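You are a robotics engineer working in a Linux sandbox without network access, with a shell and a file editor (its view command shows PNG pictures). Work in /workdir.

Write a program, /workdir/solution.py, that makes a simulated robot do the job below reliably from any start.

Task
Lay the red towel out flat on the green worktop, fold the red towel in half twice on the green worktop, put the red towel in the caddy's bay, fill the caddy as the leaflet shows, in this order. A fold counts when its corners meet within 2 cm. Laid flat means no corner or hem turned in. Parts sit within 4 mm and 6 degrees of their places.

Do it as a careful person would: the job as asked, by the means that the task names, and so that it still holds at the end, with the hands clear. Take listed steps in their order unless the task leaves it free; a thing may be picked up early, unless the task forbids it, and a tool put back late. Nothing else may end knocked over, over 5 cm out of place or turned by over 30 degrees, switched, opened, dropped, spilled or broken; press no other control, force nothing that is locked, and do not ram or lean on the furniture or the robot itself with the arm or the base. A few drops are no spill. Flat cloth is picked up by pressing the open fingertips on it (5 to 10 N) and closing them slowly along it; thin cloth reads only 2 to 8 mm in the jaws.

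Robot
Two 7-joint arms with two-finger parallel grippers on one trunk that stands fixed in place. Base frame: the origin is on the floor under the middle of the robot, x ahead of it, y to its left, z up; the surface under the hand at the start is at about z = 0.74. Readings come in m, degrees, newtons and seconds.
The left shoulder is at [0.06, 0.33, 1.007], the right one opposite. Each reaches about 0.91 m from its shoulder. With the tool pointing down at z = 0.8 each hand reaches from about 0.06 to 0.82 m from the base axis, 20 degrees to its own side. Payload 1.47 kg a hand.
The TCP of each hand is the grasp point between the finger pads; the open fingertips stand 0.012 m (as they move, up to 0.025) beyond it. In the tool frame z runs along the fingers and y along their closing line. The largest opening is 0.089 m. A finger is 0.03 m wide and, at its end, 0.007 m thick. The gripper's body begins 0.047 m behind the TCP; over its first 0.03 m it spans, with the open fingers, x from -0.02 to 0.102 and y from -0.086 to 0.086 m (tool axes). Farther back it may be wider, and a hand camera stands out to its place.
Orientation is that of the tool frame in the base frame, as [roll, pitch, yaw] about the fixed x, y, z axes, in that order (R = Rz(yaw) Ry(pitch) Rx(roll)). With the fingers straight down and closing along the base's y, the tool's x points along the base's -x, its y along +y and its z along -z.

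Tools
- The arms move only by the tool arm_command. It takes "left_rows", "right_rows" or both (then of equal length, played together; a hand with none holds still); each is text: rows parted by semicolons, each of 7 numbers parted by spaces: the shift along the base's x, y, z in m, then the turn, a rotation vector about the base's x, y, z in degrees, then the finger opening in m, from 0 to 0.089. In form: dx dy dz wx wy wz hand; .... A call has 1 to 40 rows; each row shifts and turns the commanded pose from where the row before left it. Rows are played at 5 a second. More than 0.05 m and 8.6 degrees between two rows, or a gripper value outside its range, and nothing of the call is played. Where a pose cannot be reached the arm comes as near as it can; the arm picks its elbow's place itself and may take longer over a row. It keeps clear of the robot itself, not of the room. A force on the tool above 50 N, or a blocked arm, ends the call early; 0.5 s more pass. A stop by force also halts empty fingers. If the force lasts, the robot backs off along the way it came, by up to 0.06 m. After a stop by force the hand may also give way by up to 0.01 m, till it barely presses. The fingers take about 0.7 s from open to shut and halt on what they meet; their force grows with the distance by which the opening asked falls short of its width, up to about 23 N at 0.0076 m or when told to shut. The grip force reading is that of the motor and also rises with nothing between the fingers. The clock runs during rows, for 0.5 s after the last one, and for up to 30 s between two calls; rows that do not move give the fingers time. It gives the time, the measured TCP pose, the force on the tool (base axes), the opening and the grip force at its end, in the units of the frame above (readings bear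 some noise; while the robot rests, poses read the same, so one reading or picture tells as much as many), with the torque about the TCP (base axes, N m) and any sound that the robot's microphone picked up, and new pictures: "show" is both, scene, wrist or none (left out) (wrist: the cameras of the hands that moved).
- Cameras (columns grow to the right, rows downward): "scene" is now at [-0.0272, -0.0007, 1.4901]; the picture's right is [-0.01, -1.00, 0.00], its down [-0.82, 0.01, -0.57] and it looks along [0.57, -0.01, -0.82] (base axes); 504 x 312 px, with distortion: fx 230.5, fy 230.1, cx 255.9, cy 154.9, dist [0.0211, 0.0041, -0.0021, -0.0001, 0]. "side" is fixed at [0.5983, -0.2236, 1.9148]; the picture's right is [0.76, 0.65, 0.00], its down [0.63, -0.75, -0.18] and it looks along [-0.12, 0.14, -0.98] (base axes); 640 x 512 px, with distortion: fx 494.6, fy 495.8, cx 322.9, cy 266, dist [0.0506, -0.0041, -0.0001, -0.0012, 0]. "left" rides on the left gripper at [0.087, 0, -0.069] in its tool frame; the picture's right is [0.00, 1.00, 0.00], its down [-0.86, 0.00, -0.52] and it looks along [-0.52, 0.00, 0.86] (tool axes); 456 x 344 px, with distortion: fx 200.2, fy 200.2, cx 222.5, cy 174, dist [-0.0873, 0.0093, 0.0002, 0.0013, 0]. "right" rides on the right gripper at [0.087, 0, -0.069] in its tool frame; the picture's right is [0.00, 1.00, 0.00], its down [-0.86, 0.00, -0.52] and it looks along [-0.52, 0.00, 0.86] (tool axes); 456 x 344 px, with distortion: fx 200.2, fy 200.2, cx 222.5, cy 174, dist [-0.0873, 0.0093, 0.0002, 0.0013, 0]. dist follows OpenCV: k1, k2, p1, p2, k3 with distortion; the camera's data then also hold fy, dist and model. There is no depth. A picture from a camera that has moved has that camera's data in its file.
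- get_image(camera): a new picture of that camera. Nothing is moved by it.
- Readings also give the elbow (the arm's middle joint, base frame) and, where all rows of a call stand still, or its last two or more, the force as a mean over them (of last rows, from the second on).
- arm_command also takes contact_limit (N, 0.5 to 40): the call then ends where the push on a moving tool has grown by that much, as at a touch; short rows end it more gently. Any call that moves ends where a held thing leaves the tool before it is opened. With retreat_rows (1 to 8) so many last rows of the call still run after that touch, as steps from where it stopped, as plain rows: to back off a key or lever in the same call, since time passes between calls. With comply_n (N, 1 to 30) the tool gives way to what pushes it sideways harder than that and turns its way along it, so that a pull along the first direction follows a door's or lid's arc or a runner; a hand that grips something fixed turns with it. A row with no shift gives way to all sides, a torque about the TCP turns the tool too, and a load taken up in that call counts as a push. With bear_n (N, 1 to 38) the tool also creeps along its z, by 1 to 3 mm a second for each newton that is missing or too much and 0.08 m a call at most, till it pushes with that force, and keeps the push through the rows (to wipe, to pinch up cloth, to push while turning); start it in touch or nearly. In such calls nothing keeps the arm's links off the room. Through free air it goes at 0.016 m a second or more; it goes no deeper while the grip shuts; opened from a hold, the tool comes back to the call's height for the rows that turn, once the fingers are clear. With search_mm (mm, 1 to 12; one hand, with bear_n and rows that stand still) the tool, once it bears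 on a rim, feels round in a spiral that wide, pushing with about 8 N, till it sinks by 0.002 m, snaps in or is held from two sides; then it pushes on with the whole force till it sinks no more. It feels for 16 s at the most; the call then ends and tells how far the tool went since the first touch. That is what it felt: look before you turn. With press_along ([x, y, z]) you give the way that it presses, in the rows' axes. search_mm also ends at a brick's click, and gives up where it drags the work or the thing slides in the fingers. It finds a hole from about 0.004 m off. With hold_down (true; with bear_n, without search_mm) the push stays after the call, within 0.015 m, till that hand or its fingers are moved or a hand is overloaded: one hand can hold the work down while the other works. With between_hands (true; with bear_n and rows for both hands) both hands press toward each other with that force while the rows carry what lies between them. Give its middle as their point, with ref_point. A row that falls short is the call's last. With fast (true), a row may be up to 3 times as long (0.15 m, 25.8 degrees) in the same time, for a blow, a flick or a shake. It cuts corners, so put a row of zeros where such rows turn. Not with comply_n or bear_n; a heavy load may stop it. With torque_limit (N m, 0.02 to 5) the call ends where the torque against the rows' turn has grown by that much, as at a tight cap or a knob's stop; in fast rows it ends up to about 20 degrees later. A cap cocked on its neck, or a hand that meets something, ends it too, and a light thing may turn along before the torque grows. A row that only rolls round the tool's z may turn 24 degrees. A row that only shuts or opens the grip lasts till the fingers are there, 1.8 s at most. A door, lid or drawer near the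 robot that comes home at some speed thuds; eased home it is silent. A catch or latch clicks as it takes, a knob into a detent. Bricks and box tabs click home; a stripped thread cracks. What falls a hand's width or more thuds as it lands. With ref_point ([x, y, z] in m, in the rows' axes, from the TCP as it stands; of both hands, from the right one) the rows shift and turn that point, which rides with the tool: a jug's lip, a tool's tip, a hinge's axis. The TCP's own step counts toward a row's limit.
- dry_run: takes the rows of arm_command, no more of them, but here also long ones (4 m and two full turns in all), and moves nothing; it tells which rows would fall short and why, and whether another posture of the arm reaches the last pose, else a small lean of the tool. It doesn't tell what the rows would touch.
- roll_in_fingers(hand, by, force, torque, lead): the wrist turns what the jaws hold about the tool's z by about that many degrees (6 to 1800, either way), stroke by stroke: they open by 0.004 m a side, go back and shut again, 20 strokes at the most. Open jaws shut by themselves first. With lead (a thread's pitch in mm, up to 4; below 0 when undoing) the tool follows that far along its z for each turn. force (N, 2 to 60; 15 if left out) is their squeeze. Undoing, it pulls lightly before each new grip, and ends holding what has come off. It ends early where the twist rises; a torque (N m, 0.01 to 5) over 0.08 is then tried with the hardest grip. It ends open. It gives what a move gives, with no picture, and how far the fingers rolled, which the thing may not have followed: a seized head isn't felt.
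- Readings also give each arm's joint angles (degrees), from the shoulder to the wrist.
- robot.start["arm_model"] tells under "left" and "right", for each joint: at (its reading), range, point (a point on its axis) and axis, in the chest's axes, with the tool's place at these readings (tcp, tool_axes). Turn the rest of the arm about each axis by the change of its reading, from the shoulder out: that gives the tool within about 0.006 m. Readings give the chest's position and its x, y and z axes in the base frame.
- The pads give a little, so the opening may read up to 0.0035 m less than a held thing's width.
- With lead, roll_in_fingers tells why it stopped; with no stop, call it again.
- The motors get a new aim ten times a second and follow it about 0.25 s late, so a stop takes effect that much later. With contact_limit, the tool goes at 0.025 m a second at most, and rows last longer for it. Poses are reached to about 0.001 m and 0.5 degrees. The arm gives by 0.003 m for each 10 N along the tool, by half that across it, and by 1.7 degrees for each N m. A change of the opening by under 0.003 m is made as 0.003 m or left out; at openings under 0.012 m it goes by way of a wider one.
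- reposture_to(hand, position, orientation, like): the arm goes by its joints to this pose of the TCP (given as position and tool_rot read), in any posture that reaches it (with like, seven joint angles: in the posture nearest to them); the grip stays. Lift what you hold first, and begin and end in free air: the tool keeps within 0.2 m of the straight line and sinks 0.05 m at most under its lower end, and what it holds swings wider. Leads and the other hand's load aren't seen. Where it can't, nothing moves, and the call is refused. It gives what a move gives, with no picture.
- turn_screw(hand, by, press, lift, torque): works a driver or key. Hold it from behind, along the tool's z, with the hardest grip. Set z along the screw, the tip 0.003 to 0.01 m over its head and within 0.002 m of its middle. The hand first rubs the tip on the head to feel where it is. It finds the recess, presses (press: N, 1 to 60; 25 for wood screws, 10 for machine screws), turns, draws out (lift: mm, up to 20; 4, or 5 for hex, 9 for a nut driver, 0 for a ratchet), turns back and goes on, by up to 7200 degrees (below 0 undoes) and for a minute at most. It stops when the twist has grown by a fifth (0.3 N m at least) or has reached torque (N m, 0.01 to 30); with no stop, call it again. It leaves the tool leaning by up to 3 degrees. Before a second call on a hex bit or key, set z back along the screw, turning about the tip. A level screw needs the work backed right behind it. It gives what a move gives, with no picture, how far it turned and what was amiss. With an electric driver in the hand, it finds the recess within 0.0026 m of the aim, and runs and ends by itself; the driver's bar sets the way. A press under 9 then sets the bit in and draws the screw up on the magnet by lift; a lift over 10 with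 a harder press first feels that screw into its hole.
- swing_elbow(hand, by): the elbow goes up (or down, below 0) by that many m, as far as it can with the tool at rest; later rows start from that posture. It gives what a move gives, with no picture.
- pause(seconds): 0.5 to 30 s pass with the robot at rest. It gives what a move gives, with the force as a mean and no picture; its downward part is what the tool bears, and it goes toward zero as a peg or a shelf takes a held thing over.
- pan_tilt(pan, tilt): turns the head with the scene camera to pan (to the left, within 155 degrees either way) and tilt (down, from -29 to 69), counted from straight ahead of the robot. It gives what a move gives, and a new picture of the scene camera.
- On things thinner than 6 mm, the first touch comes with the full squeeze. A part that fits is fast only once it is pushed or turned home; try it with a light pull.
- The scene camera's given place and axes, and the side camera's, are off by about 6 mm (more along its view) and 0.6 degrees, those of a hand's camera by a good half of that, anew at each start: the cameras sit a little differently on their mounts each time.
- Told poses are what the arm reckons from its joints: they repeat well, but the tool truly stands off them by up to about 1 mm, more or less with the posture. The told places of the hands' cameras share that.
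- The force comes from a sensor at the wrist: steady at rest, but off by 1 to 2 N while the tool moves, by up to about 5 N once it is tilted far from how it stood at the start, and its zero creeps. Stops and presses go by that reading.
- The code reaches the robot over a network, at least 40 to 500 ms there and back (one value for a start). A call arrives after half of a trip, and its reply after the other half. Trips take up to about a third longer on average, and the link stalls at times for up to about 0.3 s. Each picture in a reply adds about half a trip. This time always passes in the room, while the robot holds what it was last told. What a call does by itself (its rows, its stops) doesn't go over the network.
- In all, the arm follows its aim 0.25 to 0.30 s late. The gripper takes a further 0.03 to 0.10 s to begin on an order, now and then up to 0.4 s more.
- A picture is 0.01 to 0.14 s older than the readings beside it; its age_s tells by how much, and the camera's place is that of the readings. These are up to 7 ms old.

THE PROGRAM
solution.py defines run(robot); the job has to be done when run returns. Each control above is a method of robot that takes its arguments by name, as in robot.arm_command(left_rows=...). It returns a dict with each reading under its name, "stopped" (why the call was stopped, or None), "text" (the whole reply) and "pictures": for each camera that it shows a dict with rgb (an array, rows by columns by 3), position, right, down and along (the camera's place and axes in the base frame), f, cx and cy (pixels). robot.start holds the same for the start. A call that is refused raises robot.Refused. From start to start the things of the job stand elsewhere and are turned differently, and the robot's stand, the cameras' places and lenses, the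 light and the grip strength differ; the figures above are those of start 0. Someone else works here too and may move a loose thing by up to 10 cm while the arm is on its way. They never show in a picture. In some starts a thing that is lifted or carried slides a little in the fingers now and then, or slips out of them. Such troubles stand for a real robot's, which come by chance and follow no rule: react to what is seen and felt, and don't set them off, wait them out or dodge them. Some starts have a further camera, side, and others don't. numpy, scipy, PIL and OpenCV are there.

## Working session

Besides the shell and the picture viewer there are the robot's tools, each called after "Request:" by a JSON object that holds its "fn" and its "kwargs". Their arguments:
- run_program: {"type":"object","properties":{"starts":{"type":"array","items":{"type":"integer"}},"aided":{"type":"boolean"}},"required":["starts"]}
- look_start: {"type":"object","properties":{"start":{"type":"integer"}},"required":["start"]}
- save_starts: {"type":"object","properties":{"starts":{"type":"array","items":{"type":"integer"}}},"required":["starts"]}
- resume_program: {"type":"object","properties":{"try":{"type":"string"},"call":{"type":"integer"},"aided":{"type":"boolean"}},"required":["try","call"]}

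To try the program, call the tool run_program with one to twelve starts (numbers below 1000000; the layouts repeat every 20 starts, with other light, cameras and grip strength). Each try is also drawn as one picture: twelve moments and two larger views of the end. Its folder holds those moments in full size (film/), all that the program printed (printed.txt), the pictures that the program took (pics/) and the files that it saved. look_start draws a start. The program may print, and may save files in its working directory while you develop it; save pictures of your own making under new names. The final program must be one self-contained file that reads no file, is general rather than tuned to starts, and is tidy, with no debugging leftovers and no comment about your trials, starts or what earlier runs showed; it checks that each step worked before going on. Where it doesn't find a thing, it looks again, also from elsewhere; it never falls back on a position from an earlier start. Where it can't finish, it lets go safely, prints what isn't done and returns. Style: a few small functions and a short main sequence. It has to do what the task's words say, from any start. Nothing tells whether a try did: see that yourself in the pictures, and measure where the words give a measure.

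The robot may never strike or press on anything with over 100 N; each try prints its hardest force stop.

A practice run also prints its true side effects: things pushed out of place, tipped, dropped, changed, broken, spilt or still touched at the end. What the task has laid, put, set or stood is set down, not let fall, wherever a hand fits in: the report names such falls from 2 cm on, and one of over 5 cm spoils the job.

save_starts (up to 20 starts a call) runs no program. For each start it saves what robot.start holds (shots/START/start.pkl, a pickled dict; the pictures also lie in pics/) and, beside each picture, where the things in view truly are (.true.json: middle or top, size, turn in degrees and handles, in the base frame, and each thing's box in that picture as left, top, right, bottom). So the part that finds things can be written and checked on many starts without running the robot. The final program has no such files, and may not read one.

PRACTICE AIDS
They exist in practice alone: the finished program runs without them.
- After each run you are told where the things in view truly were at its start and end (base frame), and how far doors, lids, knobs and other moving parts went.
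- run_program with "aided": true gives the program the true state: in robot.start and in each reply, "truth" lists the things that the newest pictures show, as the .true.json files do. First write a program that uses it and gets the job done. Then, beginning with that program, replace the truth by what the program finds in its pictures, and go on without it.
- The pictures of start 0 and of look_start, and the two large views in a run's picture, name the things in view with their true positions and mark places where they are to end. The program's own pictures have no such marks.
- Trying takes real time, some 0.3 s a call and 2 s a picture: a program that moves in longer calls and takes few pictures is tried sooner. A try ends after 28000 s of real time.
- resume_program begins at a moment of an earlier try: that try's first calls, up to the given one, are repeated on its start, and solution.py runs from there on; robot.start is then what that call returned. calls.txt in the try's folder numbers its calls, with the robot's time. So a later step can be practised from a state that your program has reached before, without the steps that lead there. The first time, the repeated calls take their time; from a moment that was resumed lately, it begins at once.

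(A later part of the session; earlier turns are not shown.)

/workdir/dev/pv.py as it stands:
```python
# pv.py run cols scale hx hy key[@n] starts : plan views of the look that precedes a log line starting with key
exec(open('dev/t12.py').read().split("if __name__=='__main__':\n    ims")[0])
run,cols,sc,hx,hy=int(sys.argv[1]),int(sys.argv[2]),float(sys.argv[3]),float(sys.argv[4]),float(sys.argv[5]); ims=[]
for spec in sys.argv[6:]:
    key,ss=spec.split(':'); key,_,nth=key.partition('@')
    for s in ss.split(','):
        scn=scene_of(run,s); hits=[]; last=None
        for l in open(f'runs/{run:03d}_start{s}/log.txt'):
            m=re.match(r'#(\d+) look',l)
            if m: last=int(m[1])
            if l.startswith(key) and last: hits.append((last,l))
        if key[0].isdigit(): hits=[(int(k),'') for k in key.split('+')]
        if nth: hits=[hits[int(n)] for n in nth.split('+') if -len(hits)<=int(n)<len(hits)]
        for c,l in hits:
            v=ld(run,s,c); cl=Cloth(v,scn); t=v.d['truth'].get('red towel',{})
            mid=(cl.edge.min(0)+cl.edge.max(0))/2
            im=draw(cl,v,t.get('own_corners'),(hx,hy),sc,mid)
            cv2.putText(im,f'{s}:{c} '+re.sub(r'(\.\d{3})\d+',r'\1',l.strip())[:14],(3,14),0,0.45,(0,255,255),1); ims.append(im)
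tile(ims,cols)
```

```bash
cd /workdir && wc -l src/*.py && cat src/a_base.py src/b_view.py
```

```text
  177 src/a_base.py
  118 src/b_view.py
   75 src/c_room.py
  120 src/d_items.py
  109 src/e_scene.py
   96 src/f_cloth.py
  316 src/g_towel.py
  165 src/h_fill.py
 1176 total
"""Lay a towel flat, fold it twice, stow it in the caddy's bay and fill the caddy's holes.

A hand's pose is the array [x, y, z, heading, lean x, lean y, opening]: the heading is the
bearing from the TCP to the hand's camera, the lean is how far the fingers point off the vertical.
"""
import os, pickle, time  #DEV
from collections import namedtuple
from itertools import chain

import cv2
import numpy as np
from scipy import ndimage, optimize
from scipy.spatial.transform import Rotation

LEFT, RIGHT = "left", "right"
SHOULDER = {LEFT: np.array([0.06, 0.33, 1.007]), RIGHT: np.array([0.06, -0.33, 1.007])}
OPEN = 0.089
TABLE = 0.74
UP = np.array([0.0, 0.0, 1.0])
np.set_printoptions(precision=3, suppress=True, linewidth=200)  #DEV
def log(*a):  #DEV
    with open('log.txt', 'a') as f: print(*a, file=f)  #DEV


class Failed(Exception):
    """A step did not work out."""


# ---------------------------------------------------------------- geometry

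def unit(degrees):
    return np.array([np.cos(np.radians(degrees)), np.sin(np.radians(degrees))])


def bearing(vector):
    return np.degrees(np.arctan2(vector[1], vector[0]))


def wrap(degrees, period=360.0):
    return (degrees + period / 2) % period - period / 2


def length(vector):
    return np.linalg.norm(vector, axis=-1)


def turned(points, degrees):
    return np.asarray(points) @ np.array([unit(degrees), unit(degrees + 90)])


def pose(xy, z, heading, opening, lean=(0, 0)):
    return np.array([xy[0], xy[1], z, heading, lean[0], lean[1], opening], float)


def changed(old, shift=(0, 0, 0), z=None, heading=None, lean=None, opening=None):
    new = old.copy()
    new[:len(shift)] += shift
    for index, value in ((2, z), (3, heading), (slice(4, 6), lean), (6, opening)):
        if value is not None:
            new[index] = value
    return new


def attitude(p):
    return Rotation.from_rotvec([p[5], -p[4], 0], degrees=True) * Rotation.from_euler("xz", [180, p[3]], degrees=True)


def azimuth(hand, xy):
    return bearing(np.asarray(xy)[:2] - SHOULDER[hand][:2])


def wrist(hand, p):
    """Where a pose puts the wrist, counted from the shoulder."""
    outward = np.append(unit(azimuth(hand, p)), 0)
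    along = attitude(p).apply(UP)
    across = outward - along * (outward @ along)
    return p[:3] - 0.247 * along - 0.076 * across / length(across) - SHOULDER[hand]


def wrist_out(hand, p):
    return wrist(hand, p)[:2] @ unit(azimuth(hand, p))


def in_reach(hand, p):
    """The pose, leant as far as needed to keep the wrist within reach and off the shoulder's vertical."""
    for extra in sorted(range(-30, 61), key=abs):
        leant = changed(p, lean=p[4:6] + extra * unit(azimuth(hand, p)))
        if wrist_out(hand, leant) > 0.12 and length(wrist(hand, leant)) < 0.635:
            break
    return leant


def turnable(hand, xy, heading):
    """The heading nearest to the wanted one that the wrist's last joint allows at this place."""
    return azimuth(hand, xy) + np.clip(wrap(heading - azimuth(hand, xy)), -165, 165)


# ---------------------------------------------------------------- arms

class Arms:
    """Moves the hands through poses and takes their pictures."""

    def __init__(self, robot):
        self.robot = robot
        self.state = robot.start
        self.opening = {LEFT: OPEN, RIGHT: OPEN}
        self.camera_shift = {LEFT: np.zeros(3), RIGHT: np.zeros(3)}
        self.n = 0; self.things = {}  #DEV
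        for h in self.opening:  #DEV
            self.opening[h] = 0.0 if self.state[h + '_finger_force'] > 8 else min(OPEN, self.state[h + '_grip_width'])  #DEV

    def at(self, hand):
        turn = Rotation.from_euler("xyz", self.state[hand + "_tool_rot"], degrees=True)
        along = turn.apply([0, 0, 1])
        lean = unit(bearing(along)) * np.degrees(np.arccos(np.clip(-along[2], -1, 1)))
        heading = bearing((Rotation.from_rotvec([-lean[1], lean[0], 0], degrees=True) * turn).apply([1, 0, 0]))
        place = self.state[hand + "_position"]
        wound = azimuth(hand, place) + self.state[hand + "_joint angles"][6] * (1 if hand == LEFT else -1)
        return pose(place, place[2], wound + wrap(heading - wound), self.opening[hand], lean)

    def width(self, hand):
        return self.state[hand + "_grip_width"]

    def move(self, paths, step=0.045, rest=0, **options):
        """Go through each hand's list of poses, leg by leg together; tells whether the hands fell short."""
        paths = {hand: np.vstack([self.at(hand), path]) for hand, path in paths.items()}
        rows = {hand: [] for hand in paths}
        for leg in range(len(next(iter(paths.values()))) - 1):
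            spans = [path[leg + 1] - path[leg] for path in paths.values()]
            count = max(max(length(s[:3]) / step, (abs(s[3]) + length(s[4:6])) / 8, 1) for s in spans)
            for hand, path in paths.items():
                poses = np.linspace(path[leg], path[leg + 1], int(np.ceil(count)) + 1)
                rows[hand] += [[*(b[:3] - a[:3]), *(attitude(b) * attitude(a).inv()).as_rotvec(degrees=True), b[6]]
                               for a, b in zip(poses, poses[1:])]
        self.play({hand: r + [[0] * 6 + r[-1][6:]] * rest for hand, r in rows.items()}, **options)
        return bool(self.state["stopped"]) or any(length(self.at(hand)[:3] - path[-1, :3]) > 0.012 for hand, path in paths.items())

    def play(self, rows, **options):
        """Play rows in calls that each turn the hands by a limited angle, since the elbows swing along."""
        rows = {hand: np.array(r, float) for hand, r in rows.items()}
        while len(next(iter(rows.values()))):
            count = min(40, *(np.sum(np.cumsum(abs(r[:, 5])) < 95) for r in rows.values()))
            for hand in rows:
                self.mind_elbow(hand)
            texts = {hand + "_rows": ";".join(" ".join(f"{v:.5f}" for v in row) for row in r[:count]) for hand, r in rows.items()}
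            t0 = self.state['time_s']  #DEV
            self.state = self.robot.arm_command(**texts, **options)
            self.opening.update({hand: r[:count][-1, 6] for hand, r in rows.items()})
            self.n += 1; s = self.state  #DEV
            short = [l[:130] for l in s['text'].split('\n') if 'out of reach' in l or 'sound' in l or 'clear of' in l or 'first touch' in l]  #DEV
            log(f"#{self.n} t={s['time_s']:.1f} ({s['time_s']-t0:.1f})", *[f"{h[0].upper()} {self.at(h)[:3]} {self.at(h)[3:6].round().astype(int)} F{s[h+'_force']} w{s[h+'_grip_width']} j{np.round(s[h+'_joint angles']).astype(int)}" for h in rows], (s['stopped'] or '')[:110], *short)  #DEV
            if self.state["stopped"]:
                return
            rows = {hand: r[count:] for hand, r in rows.items()}

    def mind_elbow(self, hand):
        """Raise an elbow that has swung aside, where it might meet a wall."""
        reach = wrist(hand, self.at(hand))
        elbow = self.state[hand + "_elbow"] - SHOULDER[hand]
        aside = elbow[:2] @ unit(bearing(reach) + 90)
        if abs(aside) > 0.02 + 0.35 * length(np.cross(elbow, reach)) / length(reach):
            self.state = self.robot.swing_elbow(hand=hand, by=0.3)
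            self.n += 1; log(f"#{self.n} t={self.state['time_s']:.1f} swing", hand, elbow, self.state[hand + '_elbow'] - SHOULDER[hand], self.state['stopped'])  #DEV

    def unwind(self, hand, p):
        """Go by the joints to a pose, with the elbow up and the wrist in the middle of its range."""
        swing = azimuth(hand, p) * (-1 if hand == LEFT else 1)
        self.state = self.robot.reposture_to(hand=hand, position=list(p[:3]), like=[swing, -30, 0, 135, 0, 60, swing],
                                             orientation=list(attitude(p).as_euler("xyz", degrees=True)))
        self.n += 1; log(f"#{self.n} t={self.state['time_s']:.1f} reposture", hand, self.state[hand + '_joint angles'], self.state['stopped'])  #DEV

    def look(self, hand):
        reply = self.robot.get_image(camera=hand)
        self.n += 1; self.things.update({t['name']: t for t in reply.get('truth') or []})  #DEV
        pickle.dump({'pic': reply['pictures'][hand], 'truth': dict(self.things), 'at': self.at(hand), 'hand': hand, 'shift': self.camera_shift[hand], 'width': self.width(hand)}, open(f'p{self.n:03d}.pkl', 'wb'))  #DEV
        t = self.things.get('red towel'); log(f'#{self.n} look', hand, *([np.round(np.array(t['own_corners']) * 1000).astype(int).tolist(), t['lies_open']] if t else []))  #DEV
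        return View(reply["pictures"][hand], self.camera_shift[hand], self.width(hand))


# ---------------------------------------------------------------- pictures

MOUNT = np.array([0.0868, 0.0, -0.07])
CAMERA_AXES = np.array([[0, 1, 0], [-0.856, 0, -0.517], [-0.517, 0, 0.856]])


class View:
    """A hand camera's picture, with colours told against the worktop's green."""

    def __init__(self, picture, shift, opening):
        self.picture = picture
        self.tool_axes = CAMERA_AXES.T @ np.array([picture["right"], picture["down"], picture["along"]])
        self.eye = picture["position"] + shift @ self.tool_axes
        rgb = cv2.GaussianBlur(picture["rgb"].astype(np.float32), (0, 0), 0.7) + 3
        tones = np.log(np.dstack([rgb[..., 0] / rgb[..., 1], rgb[..., 2] / rgb[..., 1], rgb.mean(-1)]))
        green = (abs(tones[..., 0] + tones[..., 1] + 0.38) < 0.13) & (abs(tones[..., 1] + 0.26) < 0.18) & (tones[..., 2] > 3.5)
        worktop = np.median(tones[green], axis=0) if green.sum() > 500 else np.array([-0.1, -0.26, 4.8], np.float32)
        self.tones = tones - worktop
        self.clear = np.ones(green.shape, np.uint8)
        self.clear[199:] = 0
        if opening > 0.085:
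            self.clear[:300, 165:280] = 1

    def pixels(self, points):
        p = self.picture
        rays = np.asarray(points, float) - self.eye
        depth = np.maximum(rays @ p["along"], 1e-6)
        x, y = rays @ p["right"] / depth, rays @ p["down"] / depth
        k1, k2, p1, p2, k3 = p["dist"]
        r2 = np.minimum(x * x + y * y, 4)
        radial = 1 + r2 * (k1 + r2 * (k2 + r2 * k3))
        columns = p["f"] * (x * radial + 2 * p1 * x * y + p2 * (r2 + 2 * x * x)) + p["cx"]
        rows = p["fy"] * (y * radial + p1 * (r2 + 2 * y * y) + 2 * p2 * x * y) + p["cy"]
        return np.array([rows, columns])



class Plan:
    """A view redrawn as a map of a level plane; what the camera does not see is NaN."""

    def __init__(self, view, low, high, z=TABLE, step=0.001):
        self.low, self.z, self.step, self.eye = np.array(low), z, step, view.eye
        self.xy = grid(low, high, step)
        rows, columns = view.pixels(np.dstack([self.xy, np.full(self.xy.shape[:2], z)])).astype(np.float32)
        tones = cv2.remap(view.tones, columns, rows, cv2.INTER_LINEAR)
        self.seen = cv2.remap(view.clear, columns, rows, cv2.INTER_NEAREST) > 0
        tones[~self.seen] = np.nan
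        self.red, self.blue, self.light = np.moveaxis(tones, -1, 0)

    def cells(self, xy):
        return (np.asarray(xy) - self.low) / self.step

    def sample(self, layer, xy):
        return ndimage.map_coordinates(layer, np.moveaxis(self.cells(xy), -1, 0), order=1, cval=np.nan, output=float)

    def shadow(self, points):
        """Where points in space are seen on the plane."""
        return self.eye[:2] + (points[:, :2] - self.eye[:2]) * (self.eye[2] - self.z) / (self.eye[2] - points[:, 2:])


def grid(low, high, step):
    return np.stack(np.meshgrid(np.arange(low[0], high[0], step), np.arange(low[1], high[1], step), indexing="ij"), -1)


def circle(radius, count=24):
    return radius * unit(np.linspace(0, 360, count, endpoint=False)).T


def box(half_x, half_y):
    return np.array([[1, 1], [-1, 1], [-1, -1], [1, -1], [1, 1]]) * [half_x, half_y]


def ramp(values, zero, one):
    return np.clip((values - zero) / (one - zero), 0, 1)


def blobs(mask, least):
    """The connected parts of a mask that have at least so many cells, the largest first."""
    labels, _ = ndimage.label(mask)
    sizes = np.bincount(labels.ravel())[1:]
    return [labels == index + 1 for index in np.argsort(-sizes) if sizes[index] >= least]


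def outline(corners, count):
    return np.concatenate([np.linspace(a, b, count + 2)[1:-1] for a, b in zip(corners, corners[1:])])


def climb(score, start, steps):
    """The parameters near the start that give the highest score."""
    simplex = np.vstack([np.zeros(len(start)), np.eye(len(start))])
    found = optimize.minimize(lambda v: -score(start + v * steps), simplex[0], method="Nelder-Mead",
                              options={"initial_simplex": simplex, "xatol": 0.02, "fatol": 1e-3})
    return start + found.x * steps


def finger_edges(opening, margin):
    """Points round the silhouette of both open fingertips, in the tool frame."""
    front, back, tip = 0.016 + margin, 0.0132 + margin, 0.0097 + margin
    inner, outer = opening / 2 - margin, opening / 2 + 0.0075 + margin
    edge = outline(np.array([[front, outer, -0.004], [front, outer, tip], [front, inner, tip],
                             [-back, inner, tip], [-back, inner, -0.008]]), 8)
    return np.vstack([edge, edge * [1, -1, 1]])


def camera_shift(view, opening):
    """How far the camera sits from its told place, from where it sees the fingertips, and how clearly it does."""
    def contrast(shift, margin):
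        inside, outside = (view.pixels(view.eye + (finger_edges(opening, m) - MOUNT - shift) @ view.tool_axes)
                           for m in (-margin, margin))
        return np.mean(ndimage.map_coordinates(shade, outside, order=1) - ndimage.map_coordinates(shade, inside, order=1))

    shade = np.exp(view.tones[..., 2])
    shift = np.zeros(3)
    for margin in (0.005, 0.002, 0.0007):
        shift = climb(lambda s: contrast(s, margin), shift, margin)
    return shift, contrast(shift, 0.002)
```

```bash
cd /workdir && cat src/g_towel.py && cat dev/x5.py
```

```text
# ---------------------------------------------------------------- pinching cloth

TOUCH = TABLE + 0.029
SIDE = {LEFT: 1, RIGHT: -1}


def work_corner(scene):
    """The near right corner of the place where the towel is worked on."""
    return np.array([max(scene.room.front + 0.03, 0.27), free_from(scene) + 0.035])


def stand_aside(arms, scene):
    """Take the right hand, low down, out from under the left arm and out of its view."""
    travel(arms, RIGHT, pose((max(scene.room.front + 0.1, 0.35), free_from(scene) - 0.12), 0.87, 0, OPEN), 0.87)


def slide_fingers(arms, shifts, openings, force):
    """Go through openings with the fingertips pressed on the cloth, while each hand drifts by its shift."""
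    shares = np.diff([openings[0]] + openings) / (openings[-1] - openings[0])
    sway = {hand: 0.0006 * unit(arms.at(hand)[3]) for hand in shifts}
    arms.play({hand: [[*(shift * share + sway[hand] * (-1) ** n), 0, 0, 0, 0, opening]
                      for n, (opening, share) in enumerate(zip(openings, shares))] for hand, shift in shifts.items()}, bear_n=force)


def pinch(arms, grips, shifts, force=7):
    """Set the open fingertips on the cloth and close them along it."""
    arms.move({hand: [changed(grip, (0, 0, 0.025)), grip] for hand, grip in grips.items()})
    wide = next(iter(grips.values()))[6]
    slide_fingers(arms, shifts, [wide, *np.arange(wide, 0.0125, -0.007), 0, 0], force)


def smooth_out(arms, shifts, wide):
    """Open the fingers on the cloth so that they wipe the pinched ridge flat, and lift them off."""
    slide_fingers(arms, shifts, [0, 0, 0.013, *np.linspace(0.02, wide, int(wide / 0.009) + 1)], 3.5)
    arms.move({hand: [changed(arms.at(hand), (0, 0, 0.06))] for hand in shifts}, step=0.03)


def has_cloth(arms, hand):
    return arms.opening[hand] == 0 and arms.width(hand) > 0.0013


def holding(hand, xy, z, heading, lean=(0, 0)):
    """The pose whose shut fingertips are over this place."""
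    p = in_reach(hand, pose(xy, z, heading, 0, lean))
    return changed(p, -0.02 * attitude(p).apply(UP)[:2])


def fingertips(p):
    return (p[:3] + 0.02 * attitude(p).apply(UP))[:2]


def carry(arms, paths, step=0.035, rest=0):
    if arms.move(paths, step, rest) or not all(has_cloth(arms, hand) for hand in paths):
        raise Failed("the towel slipped")


def look_at_towel(arms, scene, hand, spot, height):
    """The towel's outline, from over this spot or else from higher up over the whole free worktop."""
    for xy, up in ((spot, height), (work_corner(scene) + [0.15, 0.25], 0.55), (work_corner(scene) + [0.15, -0.1], 0.55)):
        try:
            return Cloth(look_from(arms, hand, xy, up), scene)
        except Failed as failure:
            missing = failure
    raise missing


# ---------------------------------------------------------------- laying the towel flat

INSET, CORNER_OPENING = 0.036, 0.05


def corner_grip(hand, tip):
    """The pose that pinches a ridge along a corner's diagonal; both cameras face to the left."""
    xy = tip.xy + unit(tip.inward) * INSET
    return pose(xy, TOUCH, turnable(hand, xy, tip.inward + (180 if hand == LEFT else 0)), CORNER_OPENING)


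def can_pinch(scene, hand, tip):
    grip = corner_grip(hand, tip)
    return 0.12 < length(wrist(hand, grip)) < 0.66 and clearance(scene, grip) > 0.005 and grip[0] > scene.room.front + 0.02


def flaw(tip):
    """How unlike a flat corner of the towel a tip of the outline is."""
    return abs(tip.angle - 92) / 50 + 100 * tip.bent + 30 * tip.blunt


def take_corners(arms, tips):
    """Pinch a tip with each hand."""
    grips = {hand: in_reach(hand, corner_grip(hand, tip)) for hand, tip in tips.items()}
    for hand, grip in grips.items():
        log('corner', hand, tips[hand])  #DEV
        travel(arms, hand, changed(grip, z=0.83), 0.86)
    pinch(arms, grips, dict.fromkeys(grips, np.zeros(2)))
    if not all(has_cloth(arms, hand) for hand in grips):
        raise Failed("a corner of the towel was missed")


def best_tip(scene, hand, cloth, cost):
    """The tip that costs least of those that the hand can pinch, or else a place on the rim."""
    rim = [Tip(xy, bearing(cloth.middle - xy), 180, 0.02, 0.01) for xy in cloth.edge[cloth.visible][::30]]
    for tip in sorted(cloth.tips(), key=cost) + sorted(rim, key=cost):
        if can_pinch(scene, hand, tip):
            return tip
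    raise Failed("the towel lies out of reach")


def outward(arms, hand):
    """The direction in which the corner under a hand points."""
    return SIDE[hand] * unit(arms.at(hand)[3])


def put_down_corners(arms, hands):
    arms.move({hand: [changed(arms.at(hand), z=TOUCH)] for hand in hands}, 0.008)
    smooth_out(arms, {hand: 0.022 * outward(arms, hand) for hand in hands}, CORNER_OPENING)


def take_diagonal(arms, scene, heap):
    """Get two opposite corners into the hands: the right one takes a tip that faces it and draws the heap open."""
    travel(arms, LEFT, pose((0.4, 0.42), 1.33, 0, OPEN, (20, 0)), 0.95)
    take_corners(arms, {RIGHT: best_tip(scene, RIGHT, heap, lambda tip: flaw(tip) + abs(wrap(bearing(heap.middle - tip.xy) - 30)) / 15)})
    here = arms.at(RIGHT)
    carry(arms, {RIGHT: [holding(RIGHT, here[:2], 0.8, here[3]), holding(RIGHT, work_corner(scene) + [0.1, 0.04], 0.79, 75)]}, 0.025)
    held = arms.at(RIGHT)[:2]
    cloth = look_at_towel(arms, scene, LEFT, held + [0.1, 0.27], 0.4)
    log('span', length(cloth.edge - held).max())  #DEV
    take_corners(arms, {LEFT: best_tip(scene, LEFT, cloth, lambda tip: flaw(tip) - 10 * length(tip.xy - held))})


def take_neighbour(arms, scene):
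    """Let go with the right hand and take the corner that shares a long edge with the left hand's."""
    put_down_corners(arms, [RIGHT])
    held = arms.at(LEFT)[:2]
    cloth = look_at_towel(arms, scene, RIGHT, held - [0.17, 0.35], 0.36)
    log('neighbour')  #DEV
    take_corners(arms, {RIGHT: best_tip(scene, RIGHT, cloth, lambda tip: flaw(tip) + 10 * abs(length(tip.xy - held) - 0.42))})


def long_edge(scene, cloth):
    """The two tips, by hand, that are most like the ends of a long edge running from side to side; or None."""
    def is_edge(left, right):
        line = bearing(left.xy - right.xy)
        slants = wrap(line + 180 - left.inward), wrap(right.inward - line)
        return (abs(line - 90) < 40 and 0.37 < length(left.xy - right.xy) < 0.48 and slants[0] * slants[1] > 0
                and all(22 < abs(slant) < 70 for slant in slants) and abs(wrap(cloth.weave() - line, 90)) < 18)

    tips = cloth.tips()
    pairs = [(left, right) for left in tips for right in tips
             if is_edge(left, right) and can_pinch(scene, LEFT, left) and can_pinch(scene, RIGHT, right)]
    log('pairs', sorted(round(flaw(p[0]) + flaw(p[1]), 2) for p in pairs))  #DEV
    return dict(zip(SIDE, min(pairs, key=lambda pair: flaw(pair[0]) + flaw(pair[1])))) if pairs else None


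def stretch(arms, widest):
    """Lift the held corners a little and draw them apart till the cloth is taut; gives the span between the hands."""
    def span():
        return length(fingertips(arms.at(LEFT)) - fingertips(arms.at(RIGHT)))

    carry(arms, {hand: [changed(arms.at(hand), z=0.83)] for hand in SIDE}, 0.03)
    apart = unit(bearing(arms.at(LEFT) - arms.at(RIGHT))) * max(widest - span(), 0) / 2
    taut = arms.move({hand: [changed(arms.at(hand), side * apart)] for hand, side in SIDE.items()}, 0.003, contact_limit=3)
    log('stretch', span(), taut)  #DEV
    return span() - 0.006 * taut


def lay(arms, scene, widest, slant, way):
    """Hang the towel taut between the hands, then draw it out on the worktop away from the robot (way 1) or toward it (-1).

    The slant is the angle between the held corners' diagonals and the line between the hands.
    """
    def through(*legs):
        return {hand: [holding(hand, (start + way * ahead, middle + side * span / 2), z, 90 - side * way * slant) for ahead, z in legs]
                for hand, side in SIDE.items()}

    front, middle = scene.room.front, work_corner(scene)[1] + TOWEL_LENGTH / 2
    start = max(front - 0.03, 0.25) if way > 0 else max(front + 0.075, 0.3) + 0.35
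    span = stretch(arms, widest)
    carry(arms, through((0, 1.07)), 0.04, 2)
    log('lay', way, span); HANG(arms)  #DEV
    carry(arms, through((0, 1.045), (0.13, 0.985), (0.335, 0.795), (0.35, TOUCH + 0.004)), 0.03)


def pull_apart(arms, tips):
    """Press the shut fingertips on two corners and wipe them outward."""
    grips = {hand: changed(in_reach(hand, corner_grip(hand, tip)), opening=0) for hand, tip in tips.items()}
    for hand, grip in grips.items():
        travel(arms, hand, changed(grip, z=0.81), 0.86)
    arms.move({hand: [grip] for hand, grip in grips.items()})
    arms.play({hand: [[0] * 7] * 2 + [[*-0.006 * unit(tip.inward), 0, 0, 0, 0, 0]] * 9 for hand, tip in tips.items()}, bear_n=5)
    arms.move({hand: [changed(arms.at(hand), (0, 0, 0.06))] for hand in tips}, step=0.03)


def lies_flat(cloth):
    """Whether the whole weave shows between each two opposite sides and all four corners are sharp."""
    missing = []
    for heading, size in ((90, TOWEL_LENGTH), (0, TOWEL_WIDTH)):
        low, high = cloth.sides(heading)[1]
        missing.append(size - (np.percentile(high, 15) - np.percentile(low, 85)) if len(low) and len(high) else size)
    corners = [tip for tip in cloth.tips() if tip.angle < 120 and tip.blunt < 0.008 and length(tip.xy - cloth.middle) > 0.235]
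    log('flat', np.array(missing), cloth.area / 0.135, [(round(t.angle), round(t.blunt * 1000, 1)) for t in cloth.tips()])  #DEV
    return max(missing) < 0.018 and len(corners) == 4


def let_towel_go(arms, scene):
    """Put down on the worktop whatever the hands still hold, and open them."""
    aloft = [hand for hand in SIDE if has_cloth(arms, hand) and arms.at(hand)[2] > TOUCH + 0.07][:1]
    for hand in SIDE:
        if hand not in aloft:
            arms.move({hand: [changed(arms.at(hand), opening=0.055)]}, rest=2)
            arms.move({hand: [changed(arms.at(hand), (0, 0, 0.05))]})
    if RIGHT not in aloft:
        stand_aside(arms, scene)
    if LEFT not in aloft:
        park(arms, LEFT)
    for hand in aloft:
        x, y = work_corner(scene) + [0.14, 0.23]
        arms.move({hand: [holding(hand, (x, y + SIDE[hand] * out), z, 90) for out, z in ((-0.1, 1.2), (0.1, 0.9), (0.2, 0.79))]}, 0.035)
        put_down_corners(arms, [hand])


def survey_towel(arms, scene):
    stand_aside(arms, scene)
    return look_at_towel(arms, scene, LEFT, work_corner(scene) + [0.18, 0.25], 0.5)


def lay_flat(arms, scene):
    """Spread the towel out by a long edge, which a diagonal brings to light if none shows; gives its outline."""
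    for _ in range(4):
        cloth = survey_towel(arms, scene)
        if lies_flat(cloth):
            return cloth
        tips = long_edge(scene, cloth)
        try:
            if tips:
                take_corners(arms, tips)
            else:
                take_diagonal(arms, scene, cloth)
                lay(arms, scene, 0.48, 0, 1)
                take_neighbour(arms, scene)
            lay(arms, scene, 0.375, 45, -np.sign(unit(tips[LEFT].inward)[0]) if tips else -1)
            put_down_corners(arms, SIDE)
        except Failed as failure:
            log('FAILED', failure)  #DEV
            let_towel_go(arms, scene)
    raise Failed("the towel did not come to lie flat")


# ---------------------------------------------------------------- folding

def on_line(middle, z, heading, span):
    """The poses of both hands on the ends of a line, with their cameras facing away from each other."""
    ends = {hand: middle + side * unit(heading) * span / 2 for hand, side in SIDE.items()}
    return {LEFT: holding(LEFT, ends[LEFT], z, heading), RIGHT: holding(RIGHT, ends[RIGHT], z, turnable(RIGHT, ends[RIGHT], heading + 180))}


def pinch_line(arms, ends, opening):
    """Pinch a ridge along the line from the right hand's end to the left hand's."""
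    grips = on_line(ends.mean(0), TOUCH + 0.002, bearing(ends[1] - ends[0]), length(ends[1] - ends[0]))
    grips = {hand: changed(grip, opening=opening) for hand, grip in grips.items()}
    for hand, grip in grips.items():
        travel(arms, hand, changed(grip, z=0.83), 0.86)
    for aside in (0, 0.005, -0.005):
        pinch(arms, {hand: changed(grip, aside * unit(grip[3] + 90)) for hand, grip in grips.items()}, dict.fromkeys(grips, np.zeros(2)))
        grips = {hand: grip for hand, grip in grips.items() if not 0.0013 < arms.width(hand) < (0.0095 if opening > 0.06 else 0.02)}
        if not grips:
            return
        smooth_out(arms, dict.fromkeys(grips, np.zeros(2)), opening)
    raise Failed("the fold line could not be pinched")


def fold(arms, ends, opening, hang_at, heading, half):
    """Lift the towel by the line that halves it, so that the halves hang together, and draw them out on the worktop."""
    pinch_line(arms, ends, opening)
    span, way = length(ends[1] - ends[0]), unit(heading + 90)
    legs = [on_line(ends.mean(0), 0.83, bearing(ends[1] - ends[0]), span)]
    legs += [on_line(hang_at + way * ahead, TOUCH + up, heading, span)
             for ahead, up in ((0, half + 0.006), (0.015, half - 0.015), (half + 0.02, 0.021), (half + 0.055, 0.003))]
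    carry(arms, {hand: [leg[hand] for leg in legs[:2]] for hand in SIDE}, 0.03, 3)
    carry(arms, {hand: [leg[hand] for leg in legs[2:]] for hand in SIDE}, 0.025)
    wide = 0.6 * opening
    arms.move({hand: [changed(legs[-1][hand], way * wide / 2, opening=wide)] for hand in SIDE}, 0.006, 1)
    arms.move({hand: [changed(arms.at(hand), (*way * 0.01, 0.07))] for hand in SIDE})


def fold_twice(arms, scene, flat):
    """Fold the flat towel across its length and then across its width; gives the outline of the stack."""
    corner = work_corner(scene)
    fold(arms, flat.halving_line(0, (0.016, 0.016), 0), 0.05, corner + [0.2, -0.02], 5, TOWEL_LENGTH / 2)
    stand_aside(arms, scene)
    doubled = look_at_towel(arms, scene, LEFT, corner + [0.18, 0.17], 0.45)
    fold(arms, doubled.halving_line(90, (0.022, 0.016), 0), 0.075, corner + [0.28, 0.15], 90, TOWEL_WIDTH / 2)
    park(arms, LEFT)
    return look_at_towel(arms, scene, RIGHT, corner + [0.14, 0.15], 0.3)


# ---------------------------------------------------------------- stowing

def stow(arms, scene, stack):
    """Take the stack by the end with its corners and draw it into the bay, in over the caddy's rim."""
    heading, local = stack.frame(0)
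    corner = stack.middle + turned([np.percentile(local[:, 0], 90), np.percentile(local[:, 1], 8)], heading)
    grip = pose(corner + turned([-0.012 - 0.044, 0.016], heading), TOUCH + 0.005, heading - 90, 0.088)
    travel(arms, RIGHT, changed(grip, z=0.84), 0.86)
    pinch(arms, {RIGHT: grip}, {RIGHT: 0.044 * unit(heading)}, 10)
    way = -45 + wrap(scene.caddy[2] + 90 + 45, 180)
    here = arms.at(RIGHT)

    def over_bay(ahead, z, lean):
        return pose(on_caddy(scene.caddy, BAY) + turned([ahead, 0.04], way), z, way, 0, lean * unit(way))

    lifted = [changed(here, -back * unit(here[3]), z=z, lean=lean * unit(here[3])) for back, z, lean in ((0.01, 0.82, 15), (0.08, 1.0, 50))]
    carry(arms, {RIGHT: lifted + [over_bay(-0.15, 1.02, 50)]}, 0.03, 2)
    carry(arms, {RIGHT: [over_bay(-0.15, 0.96, 50), over_bay(-0.02, 0.85, 35), over_bay(0.06, 0.8, 20), over_bay(0.08, 0.783, 20)]}, 0.02)
    smooth_out(arms, {RIGHT: -0.044 * unit(way + 90)}, 0.088)

def HANG(arms):
    r=arms.robot.get_image(camera='scene'); arms.n+=1
    cv2.imwrite(f'h{arms.n:03d}.png',r['pictures']['scene']['rgb'][...,::-1])
def run(robot):
    arms=Arms(robot)
    try:
        scene=get_ready(arms); log(scene)
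        for h in REST: calibrate(arms,scene,h)
        heap=survey_towel(arms,scene); lies_flat(heap)
        take_diagonal(arms, scene, heap)
        lay(arms, scene, 0.48, 0, 1)
        take_neighbour(arms, scene)
        lay(arms,scene,0.375,45,-1); put_down_corners(arms,SIDE)
        for a,b in ((135,-45),(45,-135)):
            c=survey_towel(arms,scene); lies_flat(c)
            pull_apart(arms,{LEFT:c.corner(a),RIGHT:c.corner(b)})
    except Failed as e: print(e); log('FAILED',e); let_towel_go(arms,scene)
    lies_flat(survey_towel(arms,scene))
```

```bash
cd /workdir && python3 dev/pv.py 24 4 0.7 0.24 0.3 span:9,18 neighbour:9,18 flat:9,18; ls view/a.png
```

```text
view/a.png
```

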